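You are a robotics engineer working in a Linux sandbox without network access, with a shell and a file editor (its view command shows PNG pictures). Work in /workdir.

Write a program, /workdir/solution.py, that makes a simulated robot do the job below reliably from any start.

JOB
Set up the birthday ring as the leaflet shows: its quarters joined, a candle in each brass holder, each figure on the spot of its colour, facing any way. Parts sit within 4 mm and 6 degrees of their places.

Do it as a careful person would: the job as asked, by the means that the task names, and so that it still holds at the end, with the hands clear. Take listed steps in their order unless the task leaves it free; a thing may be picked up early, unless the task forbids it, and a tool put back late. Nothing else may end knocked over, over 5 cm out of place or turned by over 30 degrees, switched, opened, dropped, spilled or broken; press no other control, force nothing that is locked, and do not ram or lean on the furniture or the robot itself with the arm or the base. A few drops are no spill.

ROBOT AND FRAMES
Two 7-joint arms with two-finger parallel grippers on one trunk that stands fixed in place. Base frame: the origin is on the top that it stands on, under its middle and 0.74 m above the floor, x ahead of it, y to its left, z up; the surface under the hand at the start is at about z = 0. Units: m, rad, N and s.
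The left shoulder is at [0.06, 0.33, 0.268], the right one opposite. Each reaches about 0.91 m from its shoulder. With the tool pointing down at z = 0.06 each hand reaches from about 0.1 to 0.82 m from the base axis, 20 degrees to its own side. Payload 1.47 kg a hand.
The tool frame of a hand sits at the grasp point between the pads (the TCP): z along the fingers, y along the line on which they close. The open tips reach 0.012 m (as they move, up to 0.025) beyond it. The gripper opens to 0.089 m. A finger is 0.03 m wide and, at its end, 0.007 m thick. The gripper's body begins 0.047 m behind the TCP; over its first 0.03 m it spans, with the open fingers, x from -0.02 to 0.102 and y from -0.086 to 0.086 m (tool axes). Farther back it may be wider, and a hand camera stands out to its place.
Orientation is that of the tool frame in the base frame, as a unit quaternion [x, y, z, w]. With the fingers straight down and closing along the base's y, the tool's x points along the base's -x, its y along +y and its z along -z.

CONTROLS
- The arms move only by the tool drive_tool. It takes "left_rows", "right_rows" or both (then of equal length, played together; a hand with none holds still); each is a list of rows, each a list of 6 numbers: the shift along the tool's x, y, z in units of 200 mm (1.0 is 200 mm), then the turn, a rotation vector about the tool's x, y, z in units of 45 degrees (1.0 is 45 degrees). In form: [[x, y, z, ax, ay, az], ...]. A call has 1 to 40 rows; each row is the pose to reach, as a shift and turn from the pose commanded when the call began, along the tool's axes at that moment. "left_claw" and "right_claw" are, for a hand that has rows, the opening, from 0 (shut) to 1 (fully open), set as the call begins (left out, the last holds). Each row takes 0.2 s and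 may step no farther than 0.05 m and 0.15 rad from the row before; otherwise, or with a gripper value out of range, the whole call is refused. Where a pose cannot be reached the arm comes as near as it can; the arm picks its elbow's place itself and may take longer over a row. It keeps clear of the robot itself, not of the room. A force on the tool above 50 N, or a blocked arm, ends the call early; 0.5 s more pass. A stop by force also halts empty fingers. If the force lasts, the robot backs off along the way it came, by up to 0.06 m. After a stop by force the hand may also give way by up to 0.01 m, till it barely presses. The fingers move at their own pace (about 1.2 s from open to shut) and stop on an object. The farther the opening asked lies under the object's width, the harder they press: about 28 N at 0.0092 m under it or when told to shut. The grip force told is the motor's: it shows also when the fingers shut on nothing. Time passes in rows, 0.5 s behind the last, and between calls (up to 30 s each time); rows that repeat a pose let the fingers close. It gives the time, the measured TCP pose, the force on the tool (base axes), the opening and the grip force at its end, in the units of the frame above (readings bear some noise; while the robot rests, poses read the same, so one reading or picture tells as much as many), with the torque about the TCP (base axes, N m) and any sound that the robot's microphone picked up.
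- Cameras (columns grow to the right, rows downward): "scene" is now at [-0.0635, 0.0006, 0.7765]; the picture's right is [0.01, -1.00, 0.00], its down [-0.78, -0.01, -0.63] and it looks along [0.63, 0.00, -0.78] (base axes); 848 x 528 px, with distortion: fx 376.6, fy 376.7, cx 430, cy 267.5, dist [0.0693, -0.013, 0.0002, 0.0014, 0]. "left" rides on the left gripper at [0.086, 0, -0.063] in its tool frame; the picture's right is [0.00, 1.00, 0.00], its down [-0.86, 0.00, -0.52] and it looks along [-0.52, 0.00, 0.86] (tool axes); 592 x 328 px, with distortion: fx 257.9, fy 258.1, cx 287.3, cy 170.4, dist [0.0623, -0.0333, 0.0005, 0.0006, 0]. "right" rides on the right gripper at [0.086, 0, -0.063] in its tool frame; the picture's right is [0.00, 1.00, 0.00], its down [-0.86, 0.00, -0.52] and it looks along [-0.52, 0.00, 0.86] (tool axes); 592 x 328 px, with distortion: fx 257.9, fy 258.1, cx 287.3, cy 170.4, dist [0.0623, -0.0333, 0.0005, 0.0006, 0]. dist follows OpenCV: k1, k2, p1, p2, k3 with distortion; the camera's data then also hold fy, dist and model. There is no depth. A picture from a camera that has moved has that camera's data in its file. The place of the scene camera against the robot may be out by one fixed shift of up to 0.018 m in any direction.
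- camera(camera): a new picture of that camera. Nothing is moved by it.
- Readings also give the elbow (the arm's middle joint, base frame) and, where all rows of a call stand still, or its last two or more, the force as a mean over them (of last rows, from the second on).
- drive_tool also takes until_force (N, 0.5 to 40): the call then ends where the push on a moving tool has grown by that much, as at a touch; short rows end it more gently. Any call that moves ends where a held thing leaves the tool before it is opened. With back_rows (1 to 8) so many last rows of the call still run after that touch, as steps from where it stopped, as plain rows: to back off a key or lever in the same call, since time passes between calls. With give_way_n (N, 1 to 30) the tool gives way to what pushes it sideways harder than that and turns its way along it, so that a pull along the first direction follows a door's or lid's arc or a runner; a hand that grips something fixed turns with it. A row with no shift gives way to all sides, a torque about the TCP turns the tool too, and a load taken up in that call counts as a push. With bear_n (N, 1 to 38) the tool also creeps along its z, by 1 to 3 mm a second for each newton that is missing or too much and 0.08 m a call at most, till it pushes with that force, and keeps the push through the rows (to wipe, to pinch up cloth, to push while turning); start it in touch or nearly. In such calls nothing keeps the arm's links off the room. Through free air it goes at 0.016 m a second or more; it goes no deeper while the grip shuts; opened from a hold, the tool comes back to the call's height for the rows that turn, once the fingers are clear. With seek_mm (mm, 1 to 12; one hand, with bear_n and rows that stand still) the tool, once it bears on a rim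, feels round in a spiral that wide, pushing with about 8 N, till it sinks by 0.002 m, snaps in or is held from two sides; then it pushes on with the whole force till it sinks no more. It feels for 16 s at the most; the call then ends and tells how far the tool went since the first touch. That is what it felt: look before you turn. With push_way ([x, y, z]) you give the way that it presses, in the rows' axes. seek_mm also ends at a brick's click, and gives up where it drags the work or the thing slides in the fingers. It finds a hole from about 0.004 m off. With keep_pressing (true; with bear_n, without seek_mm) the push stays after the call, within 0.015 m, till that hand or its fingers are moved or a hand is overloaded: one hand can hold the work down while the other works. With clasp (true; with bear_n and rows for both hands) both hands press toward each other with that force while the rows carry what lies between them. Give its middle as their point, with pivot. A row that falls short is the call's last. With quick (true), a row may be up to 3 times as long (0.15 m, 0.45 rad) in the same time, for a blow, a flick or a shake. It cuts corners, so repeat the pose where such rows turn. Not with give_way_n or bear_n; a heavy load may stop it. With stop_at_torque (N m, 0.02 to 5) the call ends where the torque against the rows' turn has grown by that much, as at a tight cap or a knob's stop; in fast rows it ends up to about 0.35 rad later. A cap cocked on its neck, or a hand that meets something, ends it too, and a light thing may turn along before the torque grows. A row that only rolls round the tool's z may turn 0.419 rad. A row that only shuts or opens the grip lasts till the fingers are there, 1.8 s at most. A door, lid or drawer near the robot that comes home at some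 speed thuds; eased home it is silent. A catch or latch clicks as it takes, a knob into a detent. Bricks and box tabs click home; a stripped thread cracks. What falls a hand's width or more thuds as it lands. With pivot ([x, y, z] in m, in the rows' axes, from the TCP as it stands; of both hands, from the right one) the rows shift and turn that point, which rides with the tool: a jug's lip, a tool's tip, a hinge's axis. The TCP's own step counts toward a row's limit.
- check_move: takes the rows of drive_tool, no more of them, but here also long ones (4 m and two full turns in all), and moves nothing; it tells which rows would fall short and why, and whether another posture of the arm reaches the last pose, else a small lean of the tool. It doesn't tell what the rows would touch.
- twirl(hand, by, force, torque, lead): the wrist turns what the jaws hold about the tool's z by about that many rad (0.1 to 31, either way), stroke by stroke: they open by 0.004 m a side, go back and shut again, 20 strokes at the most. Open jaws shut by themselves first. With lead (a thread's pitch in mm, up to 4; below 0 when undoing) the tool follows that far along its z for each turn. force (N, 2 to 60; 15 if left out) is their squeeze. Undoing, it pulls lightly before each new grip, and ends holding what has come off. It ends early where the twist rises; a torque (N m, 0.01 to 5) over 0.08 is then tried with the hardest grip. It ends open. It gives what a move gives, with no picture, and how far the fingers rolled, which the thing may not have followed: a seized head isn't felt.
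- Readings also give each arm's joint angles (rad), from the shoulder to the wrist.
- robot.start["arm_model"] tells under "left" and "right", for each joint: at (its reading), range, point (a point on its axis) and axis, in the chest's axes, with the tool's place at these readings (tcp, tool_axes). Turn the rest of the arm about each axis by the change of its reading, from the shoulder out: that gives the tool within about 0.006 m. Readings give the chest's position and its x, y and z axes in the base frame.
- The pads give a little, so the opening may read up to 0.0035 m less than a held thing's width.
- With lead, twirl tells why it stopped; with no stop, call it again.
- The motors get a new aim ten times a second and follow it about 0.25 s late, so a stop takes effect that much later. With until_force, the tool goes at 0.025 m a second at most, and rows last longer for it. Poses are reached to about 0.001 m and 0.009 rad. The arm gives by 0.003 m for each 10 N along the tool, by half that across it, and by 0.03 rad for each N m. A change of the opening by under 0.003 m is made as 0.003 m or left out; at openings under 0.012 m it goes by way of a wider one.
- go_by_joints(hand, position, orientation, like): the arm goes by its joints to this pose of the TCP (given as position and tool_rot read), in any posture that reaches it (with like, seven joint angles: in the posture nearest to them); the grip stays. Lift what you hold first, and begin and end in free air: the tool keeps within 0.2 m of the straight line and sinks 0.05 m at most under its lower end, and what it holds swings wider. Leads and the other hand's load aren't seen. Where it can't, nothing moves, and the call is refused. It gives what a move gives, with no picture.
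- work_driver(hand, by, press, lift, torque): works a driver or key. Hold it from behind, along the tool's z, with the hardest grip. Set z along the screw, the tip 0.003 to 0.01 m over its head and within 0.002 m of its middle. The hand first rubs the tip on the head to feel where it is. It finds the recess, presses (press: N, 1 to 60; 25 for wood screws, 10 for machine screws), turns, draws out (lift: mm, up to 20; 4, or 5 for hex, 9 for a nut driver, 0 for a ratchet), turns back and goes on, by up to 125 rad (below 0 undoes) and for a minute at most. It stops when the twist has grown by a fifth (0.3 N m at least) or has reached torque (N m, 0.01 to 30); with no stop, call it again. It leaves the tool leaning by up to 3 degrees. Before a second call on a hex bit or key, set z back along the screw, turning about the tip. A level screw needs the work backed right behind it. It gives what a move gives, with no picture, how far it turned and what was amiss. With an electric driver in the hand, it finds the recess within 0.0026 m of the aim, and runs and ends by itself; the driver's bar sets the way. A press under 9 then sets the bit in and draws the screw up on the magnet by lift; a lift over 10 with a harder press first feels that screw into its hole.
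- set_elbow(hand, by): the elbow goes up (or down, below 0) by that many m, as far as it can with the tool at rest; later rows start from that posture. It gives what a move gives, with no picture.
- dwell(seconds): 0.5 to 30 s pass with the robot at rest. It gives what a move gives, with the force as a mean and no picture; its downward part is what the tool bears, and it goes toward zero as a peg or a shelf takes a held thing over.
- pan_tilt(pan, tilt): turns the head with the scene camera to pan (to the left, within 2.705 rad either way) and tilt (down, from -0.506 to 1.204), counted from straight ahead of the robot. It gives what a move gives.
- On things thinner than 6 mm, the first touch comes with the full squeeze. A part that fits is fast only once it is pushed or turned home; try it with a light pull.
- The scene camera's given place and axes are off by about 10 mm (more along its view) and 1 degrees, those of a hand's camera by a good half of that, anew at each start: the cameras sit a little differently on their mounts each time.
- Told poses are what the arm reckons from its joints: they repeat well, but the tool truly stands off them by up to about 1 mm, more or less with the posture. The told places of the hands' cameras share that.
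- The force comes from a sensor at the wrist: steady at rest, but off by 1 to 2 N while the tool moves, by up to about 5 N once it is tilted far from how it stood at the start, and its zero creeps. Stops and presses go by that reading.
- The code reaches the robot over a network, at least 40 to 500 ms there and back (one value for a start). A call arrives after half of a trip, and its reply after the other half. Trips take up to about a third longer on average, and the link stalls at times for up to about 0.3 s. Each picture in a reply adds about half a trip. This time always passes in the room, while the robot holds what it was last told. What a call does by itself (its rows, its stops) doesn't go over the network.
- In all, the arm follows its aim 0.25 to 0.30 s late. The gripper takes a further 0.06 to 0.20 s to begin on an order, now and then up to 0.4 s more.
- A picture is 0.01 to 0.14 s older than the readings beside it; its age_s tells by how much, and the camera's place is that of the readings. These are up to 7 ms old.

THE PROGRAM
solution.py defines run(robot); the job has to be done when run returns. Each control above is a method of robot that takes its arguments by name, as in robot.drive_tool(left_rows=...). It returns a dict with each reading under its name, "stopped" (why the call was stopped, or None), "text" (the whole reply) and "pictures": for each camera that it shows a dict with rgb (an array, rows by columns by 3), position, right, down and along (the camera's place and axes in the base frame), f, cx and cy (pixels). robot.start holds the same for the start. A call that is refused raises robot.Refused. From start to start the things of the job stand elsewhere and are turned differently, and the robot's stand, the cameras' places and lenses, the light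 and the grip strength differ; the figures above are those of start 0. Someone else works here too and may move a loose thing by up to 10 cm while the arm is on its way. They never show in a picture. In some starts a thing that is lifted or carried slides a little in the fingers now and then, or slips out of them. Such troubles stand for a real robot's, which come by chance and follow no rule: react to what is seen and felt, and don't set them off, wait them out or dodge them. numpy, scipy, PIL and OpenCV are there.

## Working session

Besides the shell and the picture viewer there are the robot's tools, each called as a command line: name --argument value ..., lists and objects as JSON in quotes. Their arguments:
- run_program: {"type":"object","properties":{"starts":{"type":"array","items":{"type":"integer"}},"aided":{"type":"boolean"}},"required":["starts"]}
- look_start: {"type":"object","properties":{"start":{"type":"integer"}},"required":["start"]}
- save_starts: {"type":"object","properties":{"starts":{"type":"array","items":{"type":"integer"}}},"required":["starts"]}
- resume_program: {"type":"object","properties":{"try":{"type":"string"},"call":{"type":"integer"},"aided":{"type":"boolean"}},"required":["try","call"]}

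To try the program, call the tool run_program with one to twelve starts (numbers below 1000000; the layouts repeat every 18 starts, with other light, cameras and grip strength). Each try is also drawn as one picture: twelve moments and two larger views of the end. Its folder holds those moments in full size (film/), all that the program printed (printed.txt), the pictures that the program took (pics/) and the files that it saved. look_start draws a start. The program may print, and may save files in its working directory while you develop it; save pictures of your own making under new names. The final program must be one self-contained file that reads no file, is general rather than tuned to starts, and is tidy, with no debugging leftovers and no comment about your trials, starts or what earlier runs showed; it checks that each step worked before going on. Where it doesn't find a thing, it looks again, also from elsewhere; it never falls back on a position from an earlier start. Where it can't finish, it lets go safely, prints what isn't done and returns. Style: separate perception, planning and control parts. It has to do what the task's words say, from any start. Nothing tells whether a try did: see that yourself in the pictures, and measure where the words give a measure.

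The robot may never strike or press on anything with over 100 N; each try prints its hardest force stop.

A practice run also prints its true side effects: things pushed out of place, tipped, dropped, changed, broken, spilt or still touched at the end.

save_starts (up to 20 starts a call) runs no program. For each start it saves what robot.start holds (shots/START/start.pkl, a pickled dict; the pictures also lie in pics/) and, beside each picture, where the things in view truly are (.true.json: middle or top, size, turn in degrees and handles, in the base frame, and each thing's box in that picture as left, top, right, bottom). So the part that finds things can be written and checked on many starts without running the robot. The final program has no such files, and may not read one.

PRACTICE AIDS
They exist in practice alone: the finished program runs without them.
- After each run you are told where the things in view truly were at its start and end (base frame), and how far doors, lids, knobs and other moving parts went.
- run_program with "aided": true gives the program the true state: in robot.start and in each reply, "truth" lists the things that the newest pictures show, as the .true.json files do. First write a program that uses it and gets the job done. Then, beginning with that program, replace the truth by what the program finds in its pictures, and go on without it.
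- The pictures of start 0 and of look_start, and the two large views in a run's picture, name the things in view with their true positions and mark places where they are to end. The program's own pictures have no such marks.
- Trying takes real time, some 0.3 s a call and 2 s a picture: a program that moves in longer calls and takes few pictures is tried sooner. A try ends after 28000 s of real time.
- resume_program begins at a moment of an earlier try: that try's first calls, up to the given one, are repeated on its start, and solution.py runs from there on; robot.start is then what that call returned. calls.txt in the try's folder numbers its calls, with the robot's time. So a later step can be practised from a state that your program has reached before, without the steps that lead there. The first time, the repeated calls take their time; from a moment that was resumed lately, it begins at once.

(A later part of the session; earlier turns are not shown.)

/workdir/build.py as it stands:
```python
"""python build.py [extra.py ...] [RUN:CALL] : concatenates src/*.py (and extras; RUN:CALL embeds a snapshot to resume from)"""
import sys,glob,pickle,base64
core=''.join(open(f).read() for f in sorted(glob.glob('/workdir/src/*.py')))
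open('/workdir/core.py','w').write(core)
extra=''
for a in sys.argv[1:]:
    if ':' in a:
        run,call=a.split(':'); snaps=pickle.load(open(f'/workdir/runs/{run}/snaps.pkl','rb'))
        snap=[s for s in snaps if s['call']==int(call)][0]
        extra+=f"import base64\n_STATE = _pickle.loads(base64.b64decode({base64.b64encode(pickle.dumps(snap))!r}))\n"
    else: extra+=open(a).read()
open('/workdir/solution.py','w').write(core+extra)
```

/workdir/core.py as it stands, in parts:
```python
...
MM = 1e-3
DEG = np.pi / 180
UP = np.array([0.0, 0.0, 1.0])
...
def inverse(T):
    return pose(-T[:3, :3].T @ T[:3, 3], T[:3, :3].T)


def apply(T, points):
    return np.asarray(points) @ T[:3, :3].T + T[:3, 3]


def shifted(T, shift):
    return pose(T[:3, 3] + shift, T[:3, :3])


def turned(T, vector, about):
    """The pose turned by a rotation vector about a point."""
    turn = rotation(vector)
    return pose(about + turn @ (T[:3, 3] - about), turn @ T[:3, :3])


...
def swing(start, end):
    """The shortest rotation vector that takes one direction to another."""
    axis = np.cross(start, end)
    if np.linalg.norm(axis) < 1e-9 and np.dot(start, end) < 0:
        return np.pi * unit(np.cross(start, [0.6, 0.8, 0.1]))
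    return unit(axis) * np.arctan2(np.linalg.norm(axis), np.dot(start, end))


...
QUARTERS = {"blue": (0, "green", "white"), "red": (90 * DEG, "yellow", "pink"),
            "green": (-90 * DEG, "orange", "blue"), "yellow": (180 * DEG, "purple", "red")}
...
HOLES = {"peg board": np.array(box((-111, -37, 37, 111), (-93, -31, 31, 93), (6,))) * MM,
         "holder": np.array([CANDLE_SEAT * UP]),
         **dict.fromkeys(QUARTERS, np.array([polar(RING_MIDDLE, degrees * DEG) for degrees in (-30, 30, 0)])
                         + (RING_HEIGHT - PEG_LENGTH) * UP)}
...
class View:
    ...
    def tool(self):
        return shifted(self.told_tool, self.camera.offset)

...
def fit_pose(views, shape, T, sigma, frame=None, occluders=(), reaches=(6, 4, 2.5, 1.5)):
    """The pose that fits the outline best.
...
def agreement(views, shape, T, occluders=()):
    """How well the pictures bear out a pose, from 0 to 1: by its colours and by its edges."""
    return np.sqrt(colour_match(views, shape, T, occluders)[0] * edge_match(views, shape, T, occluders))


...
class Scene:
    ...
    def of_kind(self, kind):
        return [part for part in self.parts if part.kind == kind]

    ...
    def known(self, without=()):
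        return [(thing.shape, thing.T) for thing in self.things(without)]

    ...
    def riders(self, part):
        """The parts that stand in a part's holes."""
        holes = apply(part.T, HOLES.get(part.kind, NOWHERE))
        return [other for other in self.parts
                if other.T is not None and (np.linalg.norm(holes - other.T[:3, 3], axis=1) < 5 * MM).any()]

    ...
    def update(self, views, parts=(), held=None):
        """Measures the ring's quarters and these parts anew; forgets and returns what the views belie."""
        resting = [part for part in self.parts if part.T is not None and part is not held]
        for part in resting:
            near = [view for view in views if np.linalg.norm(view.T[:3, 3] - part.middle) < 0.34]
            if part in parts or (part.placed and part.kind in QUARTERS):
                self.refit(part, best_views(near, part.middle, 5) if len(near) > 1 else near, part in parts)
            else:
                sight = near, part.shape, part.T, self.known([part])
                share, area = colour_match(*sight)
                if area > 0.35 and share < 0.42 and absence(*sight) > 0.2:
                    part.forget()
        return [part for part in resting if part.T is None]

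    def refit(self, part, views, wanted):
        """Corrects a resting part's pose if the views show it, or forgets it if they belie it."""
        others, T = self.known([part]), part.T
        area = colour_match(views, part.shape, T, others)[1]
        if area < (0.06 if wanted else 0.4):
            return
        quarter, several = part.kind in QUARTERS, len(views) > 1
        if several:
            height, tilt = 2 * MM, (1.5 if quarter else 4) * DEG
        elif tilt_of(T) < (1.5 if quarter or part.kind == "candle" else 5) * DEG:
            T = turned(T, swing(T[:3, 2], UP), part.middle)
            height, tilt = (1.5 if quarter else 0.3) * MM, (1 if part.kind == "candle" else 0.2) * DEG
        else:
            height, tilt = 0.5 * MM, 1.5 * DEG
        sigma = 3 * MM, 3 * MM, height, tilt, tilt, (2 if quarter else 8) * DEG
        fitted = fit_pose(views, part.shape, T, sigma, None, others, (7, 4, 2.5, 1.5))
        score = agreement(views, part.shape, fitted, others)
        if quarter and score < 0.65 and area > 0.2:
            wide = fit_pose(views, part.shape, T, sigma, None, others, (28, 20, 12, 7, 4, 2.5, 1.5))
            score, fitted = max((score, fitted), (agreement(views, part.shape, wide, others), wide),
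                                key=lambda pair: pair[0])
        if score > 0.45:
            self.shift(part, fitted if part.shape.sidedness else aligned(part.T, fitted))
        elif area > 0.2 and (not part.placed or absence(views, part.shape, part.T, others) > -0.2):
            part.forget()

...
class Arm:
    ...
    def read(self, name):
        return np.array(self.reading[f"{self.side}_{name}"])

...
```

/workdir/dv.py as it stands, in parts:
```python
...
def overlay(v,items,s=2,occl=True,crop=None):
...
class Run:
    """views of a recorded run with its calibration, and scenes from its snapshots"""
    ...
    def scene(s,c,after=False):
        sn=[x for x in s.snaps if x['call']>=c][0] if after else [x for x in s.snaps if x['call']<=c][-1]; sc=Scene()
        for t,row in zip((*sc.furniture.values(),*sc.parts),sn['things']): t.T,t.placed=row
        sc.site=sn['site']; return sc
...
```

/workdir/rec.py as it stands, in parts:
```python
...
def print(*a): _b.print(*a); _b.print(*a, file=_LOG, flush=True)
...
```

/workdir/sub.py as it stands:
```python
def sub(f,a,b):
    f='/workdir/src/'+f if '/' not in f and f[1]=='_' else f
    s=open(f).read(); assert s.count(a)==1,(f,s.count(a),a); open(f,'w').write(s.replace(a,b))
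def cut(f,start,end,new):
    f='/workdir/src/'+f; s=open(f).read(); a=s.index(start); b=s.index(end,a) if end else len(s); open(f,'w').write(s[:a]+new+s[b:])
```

```bash
cd /workdir && cat dv.py | head -80; ls runs | tail -8; grep -n "MOVE four" -B6 -A32 runs/025*103*/log.txt | cut -c1-170 | head -120
```

```text
"""development helpers"""
import pickle, glob, json, time, sys
from scipy.spatial.distance import cdist
from core import *
import core
from mont import mont
np.set_printoptions(precision=4,suppress=True,linewidth=200)
def toolpose(r,h): return pose(r[h+'_position'],Rotation.from_quat(r[h+'_tool_rot']).as_matrix())
def views_of(log,cams=None):
    cams=cams or {'left':Camera(),'right':Camera()}
    return [View(p,cams[h],toolpose(r,h),r[h+'_finger_gap']) for h,r,p in log],cams
def bgr(v): return np.clip(v.rgb[:,:,::-1],0,255).astype(np.uint8).copy()
def overlay(v,items,s=2,occl=True,crop=None):
    im=cv2.resize(bgr(v),None,fx=s,fy=s,interpolation=cv2.INTER_CUBIC)
    for k,(sh,T) in enumerate(items):
        o=visible_outline(v,sh,T,[it for j,it in enumerate(items) if j!=k] if occl else [])
        if len(o.points):
            for u in v.project(apply(T,o.points))[0]:
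                cv2.circle(im,tuple(((u+.5)*s*16-8).astype(int)),10,(255,255,0),-1,cv2.LINE_AA,4)
    if crop is not None:
        u=((v.project(crop[0])[0]+.5)*s).astype(int); r=crop[1]
        im=cv2.getRectSubPix(im,(2*r,2*r),(float(u[0]),float(u[1])))
    return im
def labels(v,items):
    H,W=v.valid.shape
    uu,vv=np.meshgrid(np.arange(W),np.arange(H))
    d=np.stack([(uu-v.centre[0])/v.focal[0],(vv-v.centre[1])/v.focal[1],np.ones((H,W))],-1)@v.T[:3,:3].T
    dep=np.full((H,W),np.inf); lab=np.full((H,W),-1); own=np.full((H,W),-1)
    for k,(sh,T) in enumerate([*items,v.fingers]):
        m=v.cover(sh,T,1)
        if not m.any(): continue
        dd=d[m]@T[:3,:3]; o=apply(inverse(T),v.T[:3,3])
        z,ma=map(np.concatenate,zip(*[sh.cast(o,dd[i:i+8000]) for i in range(0,len(dd),8000)]))
        b=z<dep[m]; idx=tuple(a[b] for a in np.nonzero(m)); dep[idx]=z[b]; lab[idx]=ma[b]; own[idx]=k
    return lab,own,d
def gmm(X,k,it=25,seed=0):
    from scipy.cluster.vq import kmeans2
    rng=np.random.default_rng(seed); X=X[rng.permutation(len(X))[:30000]].astype(float)
    l=kmeans2(X*[1,1,.4],k,minit='++',seed=seed)[1] if k>1 else np.zeros(len(X),int)
    R=np.eye(k)[l]; U=np.ones_like(R)
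    for _ in range(it):
        out=[];P=[];Us=[]
        for j in range(k):
            w=R[:,j]*U[:,j]; m=w@X/w.sum(); C=((X-m).T*w)@(X-m)/R[:,j].sum()+np.diag([.018,.018,.06])**2
            Lc=np.linalg.cholesky(C); d=(((X-m)@np.linalg.inv(Lc).T)**2).sum(1)
            P.append(R[:,j].mean()*(1+d/10)**-6.5/np.prod(np.diag(Lc))); Us.append(13/(10+d)); out.append((m,Lc,R[:,j].mean()))
        P=np.array(P).T; R=P/P.sum(1,keepdims=True); U=np.array(Us).T
    return out
def write_colours(S,K):
    lines=[]
    for name in MATERIALS:
        if name not in S: continue
        X=np.concatenate(S[name])
        for m,Lc,w in gmm(X,K.get(name,1)):
            print(name,len(X),round(w,2),m)
            if w>0.04: lines.append(f'    ("{name}", {tuple(int(round(a*1000)) for a in m)}, {tuple(int(round(a*1000)) for a in Lc[np.tril_indices(3)])}),')
    open('/workdir/src/c_colours.py','w').write('''
# =============================================================================
# Perception: colours and views
# =============================================================================

# The materials' colours as clusters of colour_features, in thousandths: the
# mean, and the lower triangle of the covariance's Cholesky root.
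COLOURS = (
'''+'\n'.join(lines)+'\n)\n')
def load(run): return pickle.load(open(f'/workdir/runs/{run}/rec.pkl','rb'))
def calls(run,lo=0,hi=10000,side=None):
    for i,(n,kw,r) in enumerate(load(run)):
        if not lo<=i<hi or n in('start','camera'): continue
        if isinstance(r,str): print(i,n,'REFUSED',r); continue
        h='left' if 'left_rows' in kw or kw.get('hand')=='left' else 'right'
        if side and h!=side: continue
        T=toolpose(r,h); az,le=azimuth_and_lean(T); t=r['text']; extra=[l for l in t.split('\n') if not l.split(':')[0].startswith(('time','left','right','chest','head'))]
        print(i,f"{r['time_s']:.0f}s",h[0],len(kw.get(h+'_rows',[])),T[:3,3],round(az/DEG),(le[:2]/DEG).round(),np.round(r[h+'_joint angles'],2),r[h+'_finger_gap'],r[h+'_ft_force'],{k:(round(v,3) if isinstance(v,float) else v) for k,v in kw.items() if 'rows' not in k} or '',' '.join(extra))
def rec_views(run):
    cams={'left':Camera(),'right':Camera()}; V=[]; last=None
    for i,(n,kw,r) in enumerate(load(run)):
        if isinstance(r,str): continue
        if n=='camera':
            h=kw['camera']
024_start82
024_start85
025_start100
025_start103
025_start88
025_start94
025_start97
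025_start98
208-[332]     refit yellow (0.1 -2.4 0.2)(-0.0 -0.0 -0.3) 0.67
209-[334]     press give_way_n (8.3 0.3 -15.6) 0.6deg F(-0.1 -0.3 5.1)
210-[334]     lower 1.7 of 14 gap 0.0402 off (-2.0 -0.1)
211-[337]     refit green (-0.8 -0.3 -0.1)(-0.1 0.0 0.3) 0.92
212-[337]     refit boat (0.1 0.1 0.3)(-0.2 0.0 -1.6) 0.85
213-[337]     misfit (1.1 0.3 0.1)
214:[337] MOVE four l c1.1 (g0.0 p0.0 r0.3) w12 [0.521 0.253 0.062] az-90 lean9 -> [ 0.647 -0.029  0.061] az-165 lean10 FINAL t=750
215-[339]     sweep l 1/2 6.4s [ 0.18  0.11  0.05  2.12 -0.2   0.96 -1.22] (-0.4 0.5 0.6)(-0.2 -0.2 -0.3) 
216-[341]     refit four (-0.5 -0.5 0.2)(0.3 0.0 0.1) 0.86
217-[343]     refit four (0.0 -0.5 0.4)(0.0 0.0 0.2) 0.82
218-[347]     held (-0.2 -0.2 0.0)(-0.0 -0.0 -0.3) 0.61
219-[350]     sweep l 1/2 4.0s [ 0.56  0.75  0.03  1.2  -0.17  1.08 -2.22] (-0.5 0.8 0.7)(0.2 0.2 -0.2) 
220-[352]     held (0.2 -0.0 0.1)(0.3 -0.2 0.3) 0.70
221-[352]     refit yellow (4.2 0.3 -4.0)(0.0 -0.2 1.5) 0.53
222-[354]     press give_way_n (0.1 -0.1 -0.1) 0.3deg F(-1.2 0.4 4.9)
223-[354]     lower 18.7 of 14 gap 0.0117 off (-3.0 -0.9)
224-[356]     held (-4.5 0.0 -0.4)(0.1 0.5 -0.1) 0.66
225-[356]     refit yellow (2.3 -0.3 -2.4)(-0.0 0.1 0.5) 0.48
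226-[358]     press give_way_n (3.1 2.1 -7.9) 0.1deg F(-0.7 0.0 0.2)
227-[359]     press give_way_n (-0.1 -1.0 -4.1) 0.0deg F(-0.6 -0.5 4.6)
228-[359]     lower 4.7 of 14 gap 0.0117 off (0.6 -0.4)
229-[361]     held (-0.0 -0.0 -0.1)(0.1 0.8 0.1) 0.61
230-[361]     refit yellow unseen
231-[363]     press give_way_n (-0.3 0.1 -0.1) 0.4deg F(-1.2 -0.3 4.7)
232-[363]     lower 17.7 of 14 gap 0.0117 off (-3.3 -1.5)
233-[365]     held (-3.6 -0.1 -0.3)(-0.0 0.2 0.1) 0.60
234-[365]     refit yellow unseen
235-[367]     press give_way_n (2.3 0.9 -14.2) 0.1deg F(-0.8 -0.3 5.1)
236-[367]     lower 2.4 of 14 gap 0.0117 off (0.0 -0.3)
237-[370]     refit yellow (-2.6 0.7 -1.1)(-0.0 0.0 -0.6) 0.54
238-[370]     refit four (3.5 1.4 0.1)(-0.0 -0.1 1.0) 0.78
239-[370]     misfit (3.1 0.1 0.1)
240-[370] INSPECT
241-[372]     sweep l 1/2 5.3s [-0.18 -0.31 -0.    2.1  -0.    1.36 -0.18] (-0.5 -0.0 -0.2)(0.1 0.1 0.1) 
242-[374]     sweep r 1/2 420.7s [ 0.6   0.45 -0.02  1.55  0.    1.14  2.05] (-0.1 0.6 -0.3)(-0.2 0.1 0.1) 
243-[377]     sweep r 1/1 2.8s [ 0.58  0.57  0.01  1.37 -0.01  1.21  1.01] (0.2 0.5 0.0)(-0.2 0.0 0.1) 
244-[379]     sweep r 1/1 2.7s [ 0.62  0.62  0.01  1.28 -0.01  1.24  0.01] (-0.2 0.3 -0.2)(-0.1 -0.0 -0.1) 
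245-[381]     sweep r 1/1 2.8s [ 0.65  0.56  0.03  1.38 -0.01  1.2  -1.  ] (-0.3 -0.2 -0.4)(0.0 0.0 -0.0) 
246-[383]     sweep r 1/1 2.8s [ 0.65  0.45  0.03  1.55 -0.01  1.14 -2.05] (0.1 0.2 0.1)(0.2 0.1 0.0) 
```

```bash
cd /workdir && sed -n 80,140p dv.py; grep -h "refit \(blue\|red\|green\|yellow\)" runs/025_*/log.txt | python -c "
import sys,re,numpy as np
R=[]
for l in sys.stdin:
    m=re.search(r'refit (\w+) \(([^)]*)\)\(([^)]*)\) ([\d.]+)',l)
    if m: R.append([*map(float,m.group(2).split()),*map(float,m.group(3).split()),float(m.group(4)), m.group(1)=='yellow'])
R=np.array(R); print(len(R))
for lo,hi in((0.45,0.55),(0.55,0.65),(0.65,0.75),(0.75,0.85),(0.85,1.01)):
    s=R[(R[:,6]>=lo)&(R[:,6]<hi)]
    print(lo,hi,len(s),s[:,7].sum(),np.percentile(np.linalg.norm(s[:,:2],axis=1),[50,90,100]).round(1) if len(s) else '',np.percentile(abs(s[:,2]),[50,90,100]).round(1) if len(s) else '')
"
```

```text
            h=kw['camera']
            if h!='scene': v=View(r['pictures'][h],cams[h],toolpose(last,h),last[h+'_finger_gap']); v.side=h; v.index=i; V.append(v)
        else: last=r
    return V,cams
RUNS={s:(f'007_start{s}' if s<9 and s!=7 else f'008_start{s}') for s in range(18)}
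NAMES={'blue ring':'blue','green ring':'green','yellow ring':'yellow','red ring':'red','holder':'holder','beeswax':'candle','four':'four','boat':'boat','fish':'fish','lighthouse':'lighthouse','star':'star','heart':'heart','tree':'tree','house':'house'}
def truth(s):
    out={}
    for f in glob.glob(f'/workdir/shots/{s}/pics/*.true.json'):
        for t in json.load(open(f))['things']:
            k=[v for n,v in NAMES.items() if n in t['name']]
            if k: out[(k[0],tuple(t['centre']))]=t
    return [(k[0],t) for k,t in out.items()]
def centre(kind,T):
    return apply(T,np.array([0.097,0,0.01]) if kind in QUARTERS else np.array([0,0,shape_of(kind).middle[2]]))
def cal_views(s):
    V,cams=rec_views(RUNS[s]); C=pickle.load(open('/workdir/cals.pkl','rb'))
    for h in cams: cams[h].correction=C[s,h][0]; cams[h].offset=C[s,h][2]
    return V
def ortho(V,z,x0,x1,y0,y1,res,how='median'):
    xs=np.arange(x1,x0,-res); ys=np.arange(y1,y0,-res); X,Y=np.meshgrid(xs,ys,indexing='ij'); P=np.stack([X,Y,np.full(X.shape,z)],-1); A=[]
    for v in V:
        uv=v.project(P)[0].astype(np.float32); im=cv2.remap(v.rgb,uv[...,0],uv[...,1],cv2.INTER_LINEAR)
        ok=(v.valid&~v.cover(*v.fingers,4))[v.pixels(P)]; im[~ok]=np.nan; A.append(im)
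    import warnings; warnings.simplefilter('ignore')
    return np.nan_to_num(np.nanmedian(np.array(A),0))[:,:,::-1].clip(0,255).astype(np.uint8).copy()
BGR={'red':(40,40,200),'green':(40,140,40),'blue':(200,90,40),'yellow':(30,200,230),'orange':(30,130,240),'pink':(170,130,240),'purple':(170,70,130),'white':(245,245,245),'brass':(40,130,160),'wax':(60,180,220),'brown':(40,70,110),'wood':(120,160,200),'board':(170,205,225),'table':(150,185,150),'floor':(90,90,90),'black':(30,30,30),'hole':(60,60,60),'bore':(20,70,90)}
def topview(items,res=0.0016,box_=(0.2,0.8,-0.46,0.5),label=''):
    x0,x1,y0,y1=box_; im=np.full((int((x1-x0)/res),int((y1-y0)/res),3),110,np.uint8); sol=[]
    for sh,T in items:
        for c,m in zip(sh.solid_corners,sh.materials):
            p=apply(T,c); sol.append((p[:,2].max(),p,MATERIALS[m]))
    for z,p,m in sorted(sol,key=lambda a:a[0]):
        uv=np.c_[(y1-p[:,1])/res,(x1-p[:,0])/res]; h=cv2.convexHull((uv*16).astype(np.int32))
        cv2.fillConvexPoly(im,h,BGR[m],cv2.LINE_AA,4)
    cv2.putText(im,label,(im.shape[1]//2,20),0,0.7,(0,0,0),2)
    return im
def gt_scene(s,name='gt'):
    L=pickle.load(open(f'/workdir/v/{name}{s}.pkl','rb')); sc=Scene()
    for p,row in zip([*sc.furniture.values(),*sc.parts],L):
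        assert p.kind==row[0],(p.kind,row[0]); p.T=row[1]
    return sc
from pv import picmap
def pic_views(run,start,gaps=lambda c:0.0888):
    st=pickle.load(open(f'/workdir/shots/{start}/start.pkl','rb')); cams={'left':Camera(),'right':Camera()}; V={}
    mount={h:inverse(toolpose(st,h))@View(st['pictures'][h],Camera(),toolpose(st,h),0.08).told for h in cams}
    class L(dict):
        def __missing__(s,c):
            f=s.M[c]; h=f.split('_')[-1][:-4]; p=json.load(open(f[:-3]+'json')); p['rgb']=cv2.imread(f)[:,:,::-1]
            T=pose(p['position'],Rotation.from_matrix(np.array([p['right'],p['down'],p['along']]).T).as_matrix())
            v=View(p,cams[h],T@inverse(mount[h]),gaps(c)); v.side=h; v.index=c; s[c]=v; return v
    V=L(); V.M=picmap(run)
    t=[t for k,t in truth(start) if k=='blue'][0]; yaw=(t['yaw']+90)*DEG
    T0=pose(np.array(t['centre'])-polar(0.097,yaw)-0.01*UP,rot_z(yaw)); cs=sorted(V.M)[:27]
    for h,orb in (('right',cs[2:8]),('left',cs[14:20])):
        b=calibrate([V[c] for c in orb],shape_of('blue'),T0)
        m=[V[c] for c in cs if V[c].side==h and agreement([V[c]],shape_of('blue'),b)>0.3]
        b=calibrate(m,shape_of('blue'),b); print(h,len(m),cams[h].offset*1000,cams[h].correction[:3,3]*1000,rotation_vector(cams[h].correction[:3,:3])/DEG,apply(b,shape_of('blue').middle))
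    return V
class Run:
    """views of a recorded run with its calibration, and scenes from its snapshots"""
352
0.45 0.55 3 3.0 [2.7 3.9 4.2] [2.4 3.7 4. ]
0.55 0.65 2 1.0 [1.8 2.8 3.1] [0.2 0.3 0.3]
0.65 0.75 13 13.0 [1.  2.3 2.7] [0.8 1.6 1.9]
0.75 0.85 35 22.0 [0.6 2.  4.9] [0.5 1.5 7.5]
0.85 1.01 299 35.0 [0.5 1.3 2.8] [0.3 1.  2.5]
```

```bash
cd /workdir && sed -n 140,200p dv.py; cat > t43.py <<'E'
from dv import *
R=Run('025_start103')
sc=R.scene(337)
y=sc.of_kind('yellow')[0]
ims=[]
for c in (352,356):
    v=R[c]
    ims.append(overlay(v,[(y.shape,y.T)],s=2))
cv2.imwrite('v/a.png',np.vstack(ims))
E
python t43.py
```

```text
    """views of a recorded run with its calibration, and scenes from its snapshots"""
    def __init__(s,run):
        s.run=run; s.log=load(run); s.snaps=pickle.load(open(f'/workdir/runs/{run}/snaps.pkl','rb')); s.M=picmap(run); s.cams={}; s.cache={}
        for h,row in zip(('left','right'),s.snaps[0]['arms']):
            c=s.cams[h]=Camera(); _,_,c.correction,c.offset,c.gain,m=row; c.mounts=[m]*300
        for h,c in s.cams.items():
            for k in [k for k in s.pics() if s.log[k][1]['camera']==h][:3]: s[k]
            c.casts=c.casts*200
        s.cache.clear()
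    def last(s,c):
        while s.log[c][0]=='camera' or isinstance(s.log[c][2],str): c-=1
        return s.log[c][2]
    def pics(s,lo=0,hi=99999): return [c for c,l in enumerate(s.log) if l and l[0]=='camera' and lo<=c<=hi]
    def __getitem__(s,c):
        if c not in s.cache:
            h=s.log[c][1]['camera']; p=dict(s.log[c][2]['pictures'][h]); p['rgb']=cv2.imread(s.M[c])[:,:,::-1]; r=s.last(c)
            v=View(p,s.cams[h],toolpose(r,h),r[h+'_finger_gap']); v.side=h; v.index=c; s.cache[c]=v
        return s.cache[c]
    def scene(s,c,after=False):
        sn=[x for x in s.snaps if x['call']>=c][0] if after else [x for x in s.snaps if x['call']<=c][-1]; sc=Scene()
        for t,row in zip((*sc.furniture.values(),*sc.parts),sn['things']): t.T,t.placed=row
        sc.site=sn['site']; return sc
def label(im,t): cv2.putText(im,str(t),(4,16),0,0.55,(0,0,0),3); cv2.putText(im,str(t),(4,16),0,0.55,(255,255,255),1); return im
def grid(ims,cols,f='/workdir/v/a.png'):
    ims=ims+[np.zeros_like(ims[0])]*(-len(ims)%cols); cv2.imwrite(f,np.vstack([np.hstack(ims[i:i+cols]) for i in range(0,len(ims),cols)]))
def episodes(run):
    """(R, scene, part, held pose from the look before the grip, held views)"""
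    import re
    R=Run(run); L=open(f'/workdir/runs/{run}/printed.txt').read().split('\n'); M=[(int(m[1]),m[2]) for l in L if (m:=re.match(r'\[(\d+)\] MOVE (\w+)',l))]+[(99999,'')]
    H=[int(m[1]) for l in L if (m:=re.match(r'\[(\d+)\] +held',l))]
    for (a,kind),(b,_) in zip(M,M[1:]):
        cs=[c for c in H if a<c<=b]
        if not cs: continue
        sc=R.scene(a); v=R[cs[0]]; p=min(sc.of_kind(kind),key=lambda p:9 if p.T is None else np.linalg.norm(p.middle-v.tool[:3,3]))
        sc.refit(p,[R[R.pics(a+1,b)[0]]],True)
        if p.T is None: continue
        held=inverse(v.tool)@p.T
        if kind not in QUARTERS:
            held[1,3]=0
            if p.shape.sidedness and abs(held[1,1])>0.9: held=turned(held,swing(held[:3,1],np.array([0,np.sign(held[1,1]),0])),held[:3,3])
        yield R,sc,p,held,cs
```

View /workdir/v/a.png

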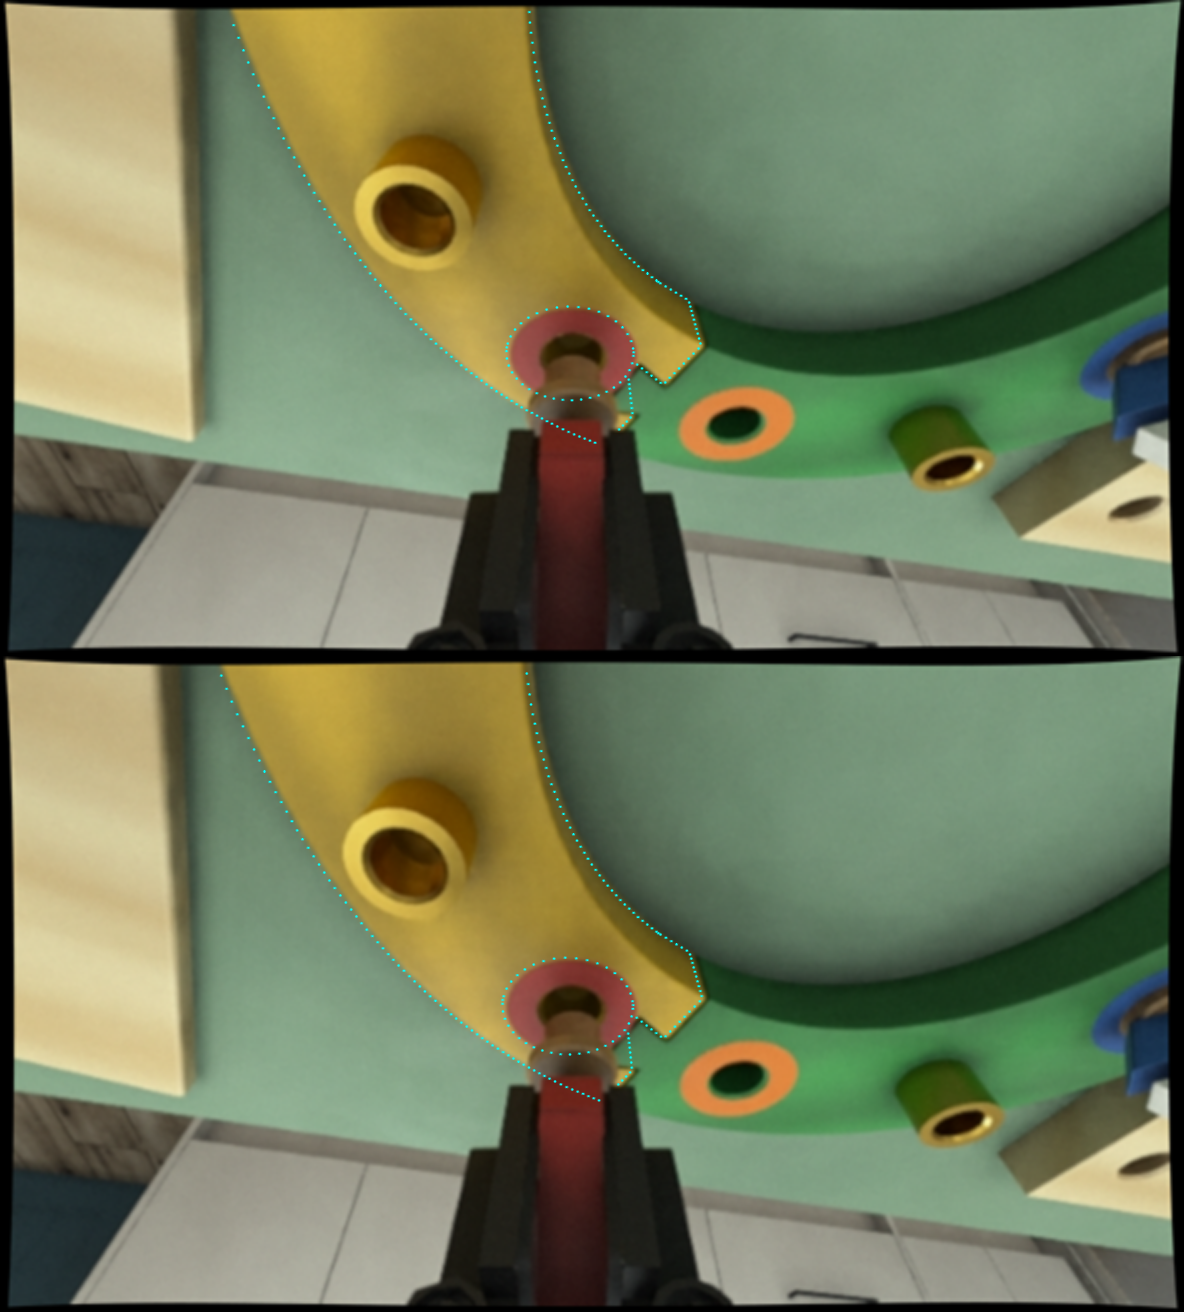

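```bash
cd /workdir && cat > t44.py <<'E'
from dv import *
import re
def m(v): return '('+' '.join(f'{x:.1f}' for x in v)+')'
rows=[]
for run in ('025_start103','025_start100','025_start88','025_start94','025_start97','025_start98'):
    R=Run(run); L=open(f'/workdir/runs/{run}/log.txt').read().split('\n')
    M=[(int(x[1]),x[2]) for l in L if (x:=re.match(r'\[(\d+)\] MOVE (\w+).*FINAL',l))]
    H=[int(x[1]) for l in L if (x:=re.match(r'\[(\d+)\] +held',l))]
    for (a,kind),(b,_) in zip(M,M[1:]+[(99999,'')]):
        if kind in QUARTERS: continue
        cs=[c for c in H if a<c<=b][1:2]
        if not cs: continue
        sc=R.scene(a); v=R[cs[0]]
        qs=[p for p in sc.parts if p.kind in QUARTERS and p.T is not None]
        q=min(qs,key=lambda p:np.linalg.norm(p.middle-v.tool[:3,3]))
        hole=min(apply(q.T,HOLES[q.kind]),key=lambda h:np.linalg.norm((h-apply(v.tool,(0,0,0.05)))[:2]))
        others=sc.known([q])
        T=turned(q.T,swing(q.T[:3,2],UP),q.middle)
        out=[]
        for hs,flat in((1.5,0),(0.5,0),(0.5,1),(0.25,1)):
            T0=shifted(T,-T[2,3]*UP*flat)
            F=fit_pose([v],q.shape,T0,(3*MM,3*MM,hs*MM,0.2*DEG,0.2*DEG,2*DEG),None,others,(7,4,2.5,1.5))
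            d=(apply(F@inverse(q.T),hole)-hole)*1000
            out.append([*d,F[2,3]*1000,agreement([v],q.shape,F,others)])
        rows.append(out)
        if q.kind=='yellow': print(run[-3:],cs[0],kind,q.kind,f'z0 {q.T[2,3]*1000:.1f}',*[m(o[:4])+f'{o[4]:.2f}' for o in out],flush=True)
A=np.array(rows)
for k in range(4): print(k,np.percentile(np.linalg.norm(A[:,k,:2],axis=1),[50,90,100]).round(2),A[:,k,3].mean().round(2),A[:,k,3].std().round(2),A[:,k,4].mean().round(3))
E
python t44.py
```

```text
103 236 holder yellow z0 1.1 (-1.1 -1.7 -1.0 -0.2)0.67 (-1.0 -1.8 -0.8 0.0)0.65 (-1.1 -1.7 -1.0 -0.2)0.67 (-1.0 -1.7 -1.0 -0.1)0.66
103 352 four yellow z0 -0.5 (3.2 1.4 -3.5 -4.3)0.49 (0.2 1.0 0.1 -0.6)0.50 (-0.2 0.9 0.5 -0.1)0.50 (-0.2 0.9 0.6 -0.1)0.49
103 439 house yellow z0 -0.4 (0.0 0.6 0.4 -0.0)0.27 (0.2 0.7 0.2 -0.1)0.27 (-0.0 0.6 0.4 0.0)0.27 (0.0 0.6 0.3 -0.0)0.27
103 511 candle yellow z0 0.3 (-0.3 -0.2 -0.4 -0.2)0.62 (-0.3 -0.3 -0.3 -0.0)0.62 (-0.3 -0.2 -0.3 -0.1)0.62 (-0.3 -0.3 -0.3 -0.0)0.61
100 360 holder yellow z0 0.5 (-0.4 -0.1 -0.4 0.0)0.85 (-0.4 -0.1 -0.4 0.0)0.85 (-0.4 -0.1 -0.4 0.0)0.85 (-0.4 -0.1 -0.4 -0.0)0.85
100 449 house yellow z0 -0.1 (0.2 0.1 -0.1 0.2)0.83 (0.2 0.1 -0.1 0.1)0.83 (0.2 0.1 -0.1 0.1)0.83 (0.2 0.1 -0.1 0.1)0.83
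100 466 four yellow z0 -0.0 (0.2 -1.2 1.0 0.9)0.72 (-0.1 -0.9 0.6 0.7)0.72 (-0.1 -0.9 0.7 0.7)0.72 (-0.3 -0.7 0.3 0.4)0.72
100 579 candle yellow z0 0.5 (-0.2 -0.1 -0.0 0.4)0.76 (-0.2 -0.1 -0.0 0.4)0.77 (-0.3 -0.1 -0.1 0.3)0.76 (-0.4 -0.0 -0.3 0.1)0.76
t88 239 holder yellow z0 0.2 (-1.0 -0.2 -0.7 -0.4)0.80 (-0.9 -0.2 -0.6 -0.2)0.79 (-0.9 -0.2 -0.6 -0.3)0.79 (-0.9 -0.2 -0.5 -0.2)0.79
t88 381 house yellow z0 -0.6 (0.2 0.1 0.3 -0.3)0.84 (0.2 0.1 0.2 -0.3)0.83 (0.2 0.1 0.3 -0.3)0.84 (0.2 0.1 0.3 -0.2)0.84
t88 399 four yellow z0 -0.3 (-0.0 -0.1 0.7 0.2)0.74 (-0.1 0.0 0.5 0.0)0.75 (-0.1 -0.0 0.6 0.1)0.74 (-0.1 0.0 0.5 0.0)0.74
t88 470 candle yellow z0 1.7 (-1.8 0.6 -1.9 -0.2)0.70 (-1.6 0.4 -1.3 0.5)0.70 (-1.8 0.6 -1.9 -0.2)0.70 (-1.8 0.6 -1.8 -0.1)0.70
t94 247 holder yellow z0 1.4 (0.0 0.4 -0.7 0.4)0.84 (0.0 0.4 -0.7 0.4)0.84 (-0.0 0.4 -0.8 0.3)0.84 (-0.1 0.4 -0.8 0.3)0.84
t94 354 house yellow z0 -0.0 (1.0 -0.4 0.2 0.3)0.81 (1.0 -0.4 0.2 0.3)0.81 (1.0 -0.4 0.2 0.3)0.81 (0.9 -0.4 0.1 0.2)0.81
t94 371 four yellow z0 0.5 (0.2 -0.8 1.0 1.3)0.75 (0.0 -0.6 0.7 1.1)0.75 (-0.1 -0.5 0.5 1.0)0.75 (-0.4 -0.1 -0.0 0.6)0.75
t94 480 candle yellow z0 0.3 (0.0 -0.2 0.4 0.9)0.77 (-0.0 -0.2 0.3 0.7)0.76 (-0.0 -0.1 0.2 0.7)0.76 (-0.1 -0.0 -0.0 0.4)0.76
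t97 236 holder yellow z0 0.7 (0.4 -0.2 -0.8 -0.1)0.85 (0.4 -0.2 -0.8 -0.0)0.85 (0.4 -0.2 -0.8 -0.1)0.85 (0.4 -0.2 -0.8 -0.1)0.85
t97 348 house yellow z0 -0.8 (2.7 0.9 0.4 -0.3)0.84 (2.7 0.9 0.4 -0.3)0.83 (2.7 0.9 0.5 -0.2)0.84 (2.7 0.9 0.5 -0.2)0.84
t97 365 four yellow z0 -0.2 (0.0 -0.2 0.7 0.3)0.73 (-0.1 -0.1 0.5 0.2)0.73 (-0.0 -0.2 0.6 0.3)0.73 (-0.1 -0.1 0.5 0.2)0.73
t97 437 candle yellow z0 0.5 (-1.0 0.5 -0.9 -0.3)0.75 (-1.0 0.5 -0.7 -0.1)0.75 (-1.0 0.5 -0.8 -0.3)0.75 (-1.0 0.5 -0.7 -0.1)0.75
t98 313 holder yellow z0 0.9 (-1.5 0.4 -1.4 -0.7)0.68 (-1.7 0.3 -1.2 -0.5)0.68 (-1.6 0.4 -1.4 -0.6)0.68 (-1.7 0.3 -1.2 -0.4)0.67
t98 403 four yellow z0 -0.2 (0.1 0.1 0.2 0.0)0.45 (0.0 0.1 0.2 -0.0)0.46 (0.1 0.1 0.3 0.1)0.45 (0.1 0.0 0.3 0.1)0.45
t98 499 house yellow z0 1.4 (0.2 -1.4 -0.9 0.6)0.69 (0.4 -1.8 -0.7 0.8)0.66 (0.0 -1.2 -1.0 0.5)0.67 (-0.2 -0.8 -1.2 0.3)0.70
t98 534 candle yellow z0 -0.6 (0.5 0.2 -0.2 -0.7)0.66 (0.5 0.2 -0.1 -0.6)0.66 (0.5 0.1 0.2 -0.2)0.65 (0.5 0.1 0.4 -0.1)0.65
0 [0.56 1.26 3.49] -0.06 0.65 0.828
1 [0.45 1.17 2.85] -0.07 0.45 0.827
2 [0.5  1.22 2.88] -0.03 0.35 0.827
3 [0.45 1.16 2.9 ] -0.04 0.23 0.827
```

```bash
cd /workdir && for r in runs/02[245]_*; do grep -H -n "LOST\|gone" $r/log.txt | cut -c1-150; done | head -60; grep -n "holder LOST" -B14 -A22 runs/025_start103/log.txt | cut -c1-200 | head -90
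```

```text
runs/022_start57/log.txt:44:[87]     refit red LOST
runs/022_start57/log.txt:45:[87]     gone [('red', array([ 0.561, -0.278,  0.02 ]))]
runs/024_start70/log.txt:223:[367]     refit tree LOST
runs/024_start70/log.txt:224:[367]     gone [('tree', array([0.716, 0.414, 0.036]))]
runs/024_start70/log.txt:291:[485]     refit lighthouse LOST
runs/024_start70/log.txt:293:[485]     gone [('lighthouse', array([0.567, 0.414, 0.038]))]
runs/024_start82/log.txt:33:[72]     refit holder LOST
runs/024_start82/log.txt:34:[72]     gone [('holder', array([0.679, 0.133, 0.01 ]))]
runs/024_start82/log.txt:309:[518]     refit tree LOST
runs/024_start82/log.txt:310:[518]     gone [('tree', array([0.715, 0.385, 0.036]))]
runs/024_start85/log.txt:218:[336]     refit star LOST
runs/024_start85/log.txt:219:[336]     gone [('star', array([0.522, 0.318, 0.039]))]
runs/024_start85/log.txt:235:[351]     refit star LOST
runs/024_start85/log.txt:236:[351]     gone [('star', array([0.523, 0.317, 0.039]))]
runs/024_start85/log.txt:252:[366]     refit star LOST
runs/024_start85/log.txt:253:[366]     gone [('star', array([0.522, 0.317, 0.039]))]
runs/024_start85/log.txt:286:[415]     refit star LOST
runs/024_start85/log.txt:287:[415]     gone [('star', array([0.522, 0.317, 0.039]))]
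runs/024_start85/log.txt:320:[462]     refit star LOST
runs/024_start85/log.txt:321:[462]     gone [('star', array([0.523, 0.317, 0.039]))]
runs/024_start85/log.txt:467:[673]     refit fish LOST
runs/024_start85/log.txt:468:[673]     gone [('fish', array([0.523, 0.38 , 0.033]))]
runs/024_start85/log.txt:490:[704]     refit fish LOST
runs/024_start85/log.txt:491:[704]     gone [('fish', array([0.665, 0.036, 0.033]))]
runs/024_start85/log.txt:549:[791]     refit house LOST
runs/024_start85/log.txt:550:[791]     gone [('house', array([0.573, 0.418, 0.031]))]
runs/024_start85/log.txt:559:[809]     refit house LOST
runs/024_start85/log.txt:560:[809]     gone [('house', array([0.572, 0.418, 0.031]))]
runs/024_start85/log.txt:569:[832]     refit house LOST
runs/024_start85/log.txt:570:[832]     gone [('house', array([0.572, 0.418, 0.031]))]
runs/024_start85/log.txt:579:[851]     refit house LOST
runs/024_start85/log.txt:580:[851]     gone [('house', array([0.573, 0.418, 0.031]))]
runs/024_start85/log.txt:657:[961]     refit candle LOST
runs/024_start85/log.txt:658:[961]     gone [('candle', array([0.448, 0.317, 0.049]))]
runs/024_start85/log.txt:668:[976]     refit candle LOST
runs/024_start85/log.txt:669:[976]     gone [('candle', array([0.449, 0.317, 0.049]))]
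runs/024_start85/log.txt:679:[991]     refit candle LOST
runs/024_start85/log.txt:680:[991]     gone [('candle', array([0.448, 0.317, 0.049]))]
runs/025_start103/log.txt:352:[516]     refit holder LOST
runs/025_start103/log.txt:354:[516]     gone [('holder', array([ 0.607, -0.068,  0.02 ]))]
runs/025_start94/log.txt:62:[125]     refit red LOST
runs/025_start94/log.txt:63:[125]     gone [('red', array([ 0.554, -0.278,  0.019]))]
338-[494]     lower 1.7 of 14 gap 0.0121 off (1.1 0.1)
339-[497]     refit holder (-0.1 -0.0 0.0)(0.2 -0.1 -0.0) 0.81
340-[497]     refit candle (0.1 0.0 0.0)(-0.1 -0.3 -0.0) 0.75
341-[497]     misfit (1.2 0.0 0.2)
342-[497] MOVE candle l c0.4 (g0.0 p0.0 r0.0) w12 [0.445 0.316 0.072] az-1 lean10 -> [ 0.606 -0.067  0.088] az-30 lean10 FINAL t=1103
343-[499]     sweep l 1/2 7.4s [ 0.04 -0.31 -0.01  2.6  -0.01  0.68  0.02] (0.1 0.2 -0.3)(-0.0 -0.1 -0.3) 
344-[500]     refit candle (-0.2 0.1 -0.0)(0.1 -0.5 -0.0) 0.84
345-[502]     refit candle (-0.2 -0.2 0.0)(0.1 0.8 0.0) 0.88
346-[506]     held (0.1 -0.1 0.0)(0.1 -0.1 0.0) 0.85
347-[509]     sweep l 1/2 4.3s [ 0.62  0.62  0.01  1.36 -0.03  0.99  0.13] (0.1 0.6 0.1)(-0.1 -0.1 0.1) 
348-[511]     held (0.1 0.0 -0.0)(0.2 -0.1 0.0) 0.59
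349-[511]     refit holder (-0.1 0.3 -0.0)(0.1 -0.1 -0.0) 0.57
350-[513]     press give_way_n (-2.1 -0.8 -15.9) 0.3deg F(-1.8 0.9 5.8)
351-[513]     lower 1.5 of 14 gap 0.0121 off (1.2 0.6)
352:[516]     refit holder LOST
353-[516]     refit candle (0.3 0.1 -0.0)(-0.5 -0.2 0.0) 0.54
354-[516]     gone [('holder', array([ 0.607, -0.068,  0.02 ]))]
355-Trouble: the holder is not where it was.
356-[517]     sweep l 1/1 4.1s [ 0.63  0.82 -0.01  1.07  0.01  1.25  2.09] (-0.3 0.5 -0.8)(-0.0 -0.2 -0.1) 
357-[520]     sweep l 1/1 3.2s [ 0.6   0.83  0.04  1.06 -0.03  1.26  0.71] (0.1 0.2 0.4)(-0.1 0.1 -0.1) 
358-[522]     sweep l 1/1 3.2s [ 0.63  0.83 -0.01  1.05  0.01  1.26 -0.71] (0.3 -0.3 0.3)(-0.1 0.1 0.0) 
359-[524]     sweep l 1/1 3.2s [ 0.63  0.83 -0.    1.05  0.    1.26 -2.1 ] (0.6 -0.1 0.3)(-0.0 0.1 -0.1) 
360-[525]     refit yellow (0.5 -0.2 0.7)(0.2 0.0 -0.1) 0.68
361-[525]     refit house (-1.9 -0.6 0.9)(-0.2 0.4 0.1) 0.84
362-[525]     refit four (-0.4 0.5 -0.7)(-1.1 -0.0 -0.3) 0.82
363-[525]     refit heart (1.3 0.5 1.8)(-0.2 0.1 0.0) 0.84
364-[525]     refit fish (-0.1 0.5 1.1)(-0.0 -0.3 -0.5) 0.81
365-[525]     refit candle (0.4 0.1 1.1)(0.1 -0.0 0.0) 0.71
366-[525] FIND 4 views 2s holder:0.34
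367-[527]     sweep l 1/2 9.3s [ 0.48  0.29 -0.02  1.59  0.01  1.26  0.45] (-0.4 -0.1 -0.3)(-0.2 -0.1 -0.1) 
368-[529]     sweep l 1/1 3.5s [ 0.32 -0.02  0.04  2.18  0.    0.98 -1.22] (-0.1 0.5 0.3)(-0.2 -0.0 -0.2) 
369-[531]     sweep l 1/1 2.4s [ 0.26  0.48  0.01  1.5  -0.    1.16 -1.3 ] (0.0 -0.1 -0.2)(-0.1 0.2 -0.1) 
370-[533]     sweep l 1/1 3.5s [ 0.36  0.74 -0.01  1.09  0.01  1.31  0.34] (-0.3 -0.0 -0.1)(0.0 0.2 -0.2) 
371-[535]     sweep l 1/1 2.1s [ 0.04  0.56  0.    1.38 -0.    1.2   0.05] (0.1 0.6 1.0)(0.1 0.1 0.1) 
372-[537]     sweep l 1/1 3.3s [-0.03  0.48 -0.    1.49  0.    1.18  1.53] (0.1 -0.4 -0.3)(0.1 0.1 -0.2) 
373-[539]     sweep l 1/1 2.6s [-0.03 -0.06 -0.01  2.19 -0.    1.    1.52] (-0.3 -0.1 0.1)(0.2 -0.0 -0.2) 
374-[541]     sweep l 1/1 3.0s [ 0.02 -0.04  0.09  2.2   0.    0.98  2.73] (0.2 -0.5 0.3)(0.2 0.2 0.1) 
```

```bash
cd /workdir && python - <<'E'
from sub import *
sub('f_scene.py','''        """Measures the ring's quarters and these parts anew; forgets and returns what the views belie."""
        resting = [part for part in self.parts if part.T is not None and part is not held]
''','''        """Measures the ring's quarters and these parts anew; forgets and returns what the views belie.

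        A holder in the ring is hard to see under its candle, which then vouches for it.
        """
        resting = [part for part in self.parts if part.T is not None and part is not held
                   and not (part.kind == "holder" and part.placed and self.riders(part))]
''')
sub('f_scene.py','''            height, tilt = (1.5 if quarter else 0.3) * MM, (1 if part.kind == "candle" else 0.2) * DEG
''','''            height, tilt = (1.5 if quarter else 0.3) * MM, (1 if part.kind == "candle" else 0.2) * DEG
            if quarter and part.placed and T[2, 3] < 2 * MM:
                T, height = shifted(T, -T[2, 3] * UP), 0.5 * MM
''')
E
python build.py rec.py && python -m pyflakes core.py 2>&1 | head; python - <<'E'
import ast,re,collections
src=open('/workdir/core.py').read()
t=ast.parse(src)
names=[]
for n in ast.walk(t):
    if isinstance(n,(ast.FunctionDef,ast.ClassDef)): names.append(n.name)
for n in t.body:
    if isinstance(n,ast.Assign):
        for x in ast.walk(n.targets[0]):
            if isinstance(x,ast.Name): names.append(x.id)
attrs=set(re.findall(r'self\.(\w+)',src))
for n in sorted(set(names)|attrs):
    c=len(re.findall(r'\b'+n+r'\b',src))
    if c<2: print('unused',n)
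print(max(map(len,src.split('\n'))), len(src.split('\n')))
E
cp -r src bak/src11
```

```text
python3.13: No module named pyflakes
unused run
120 2528
```

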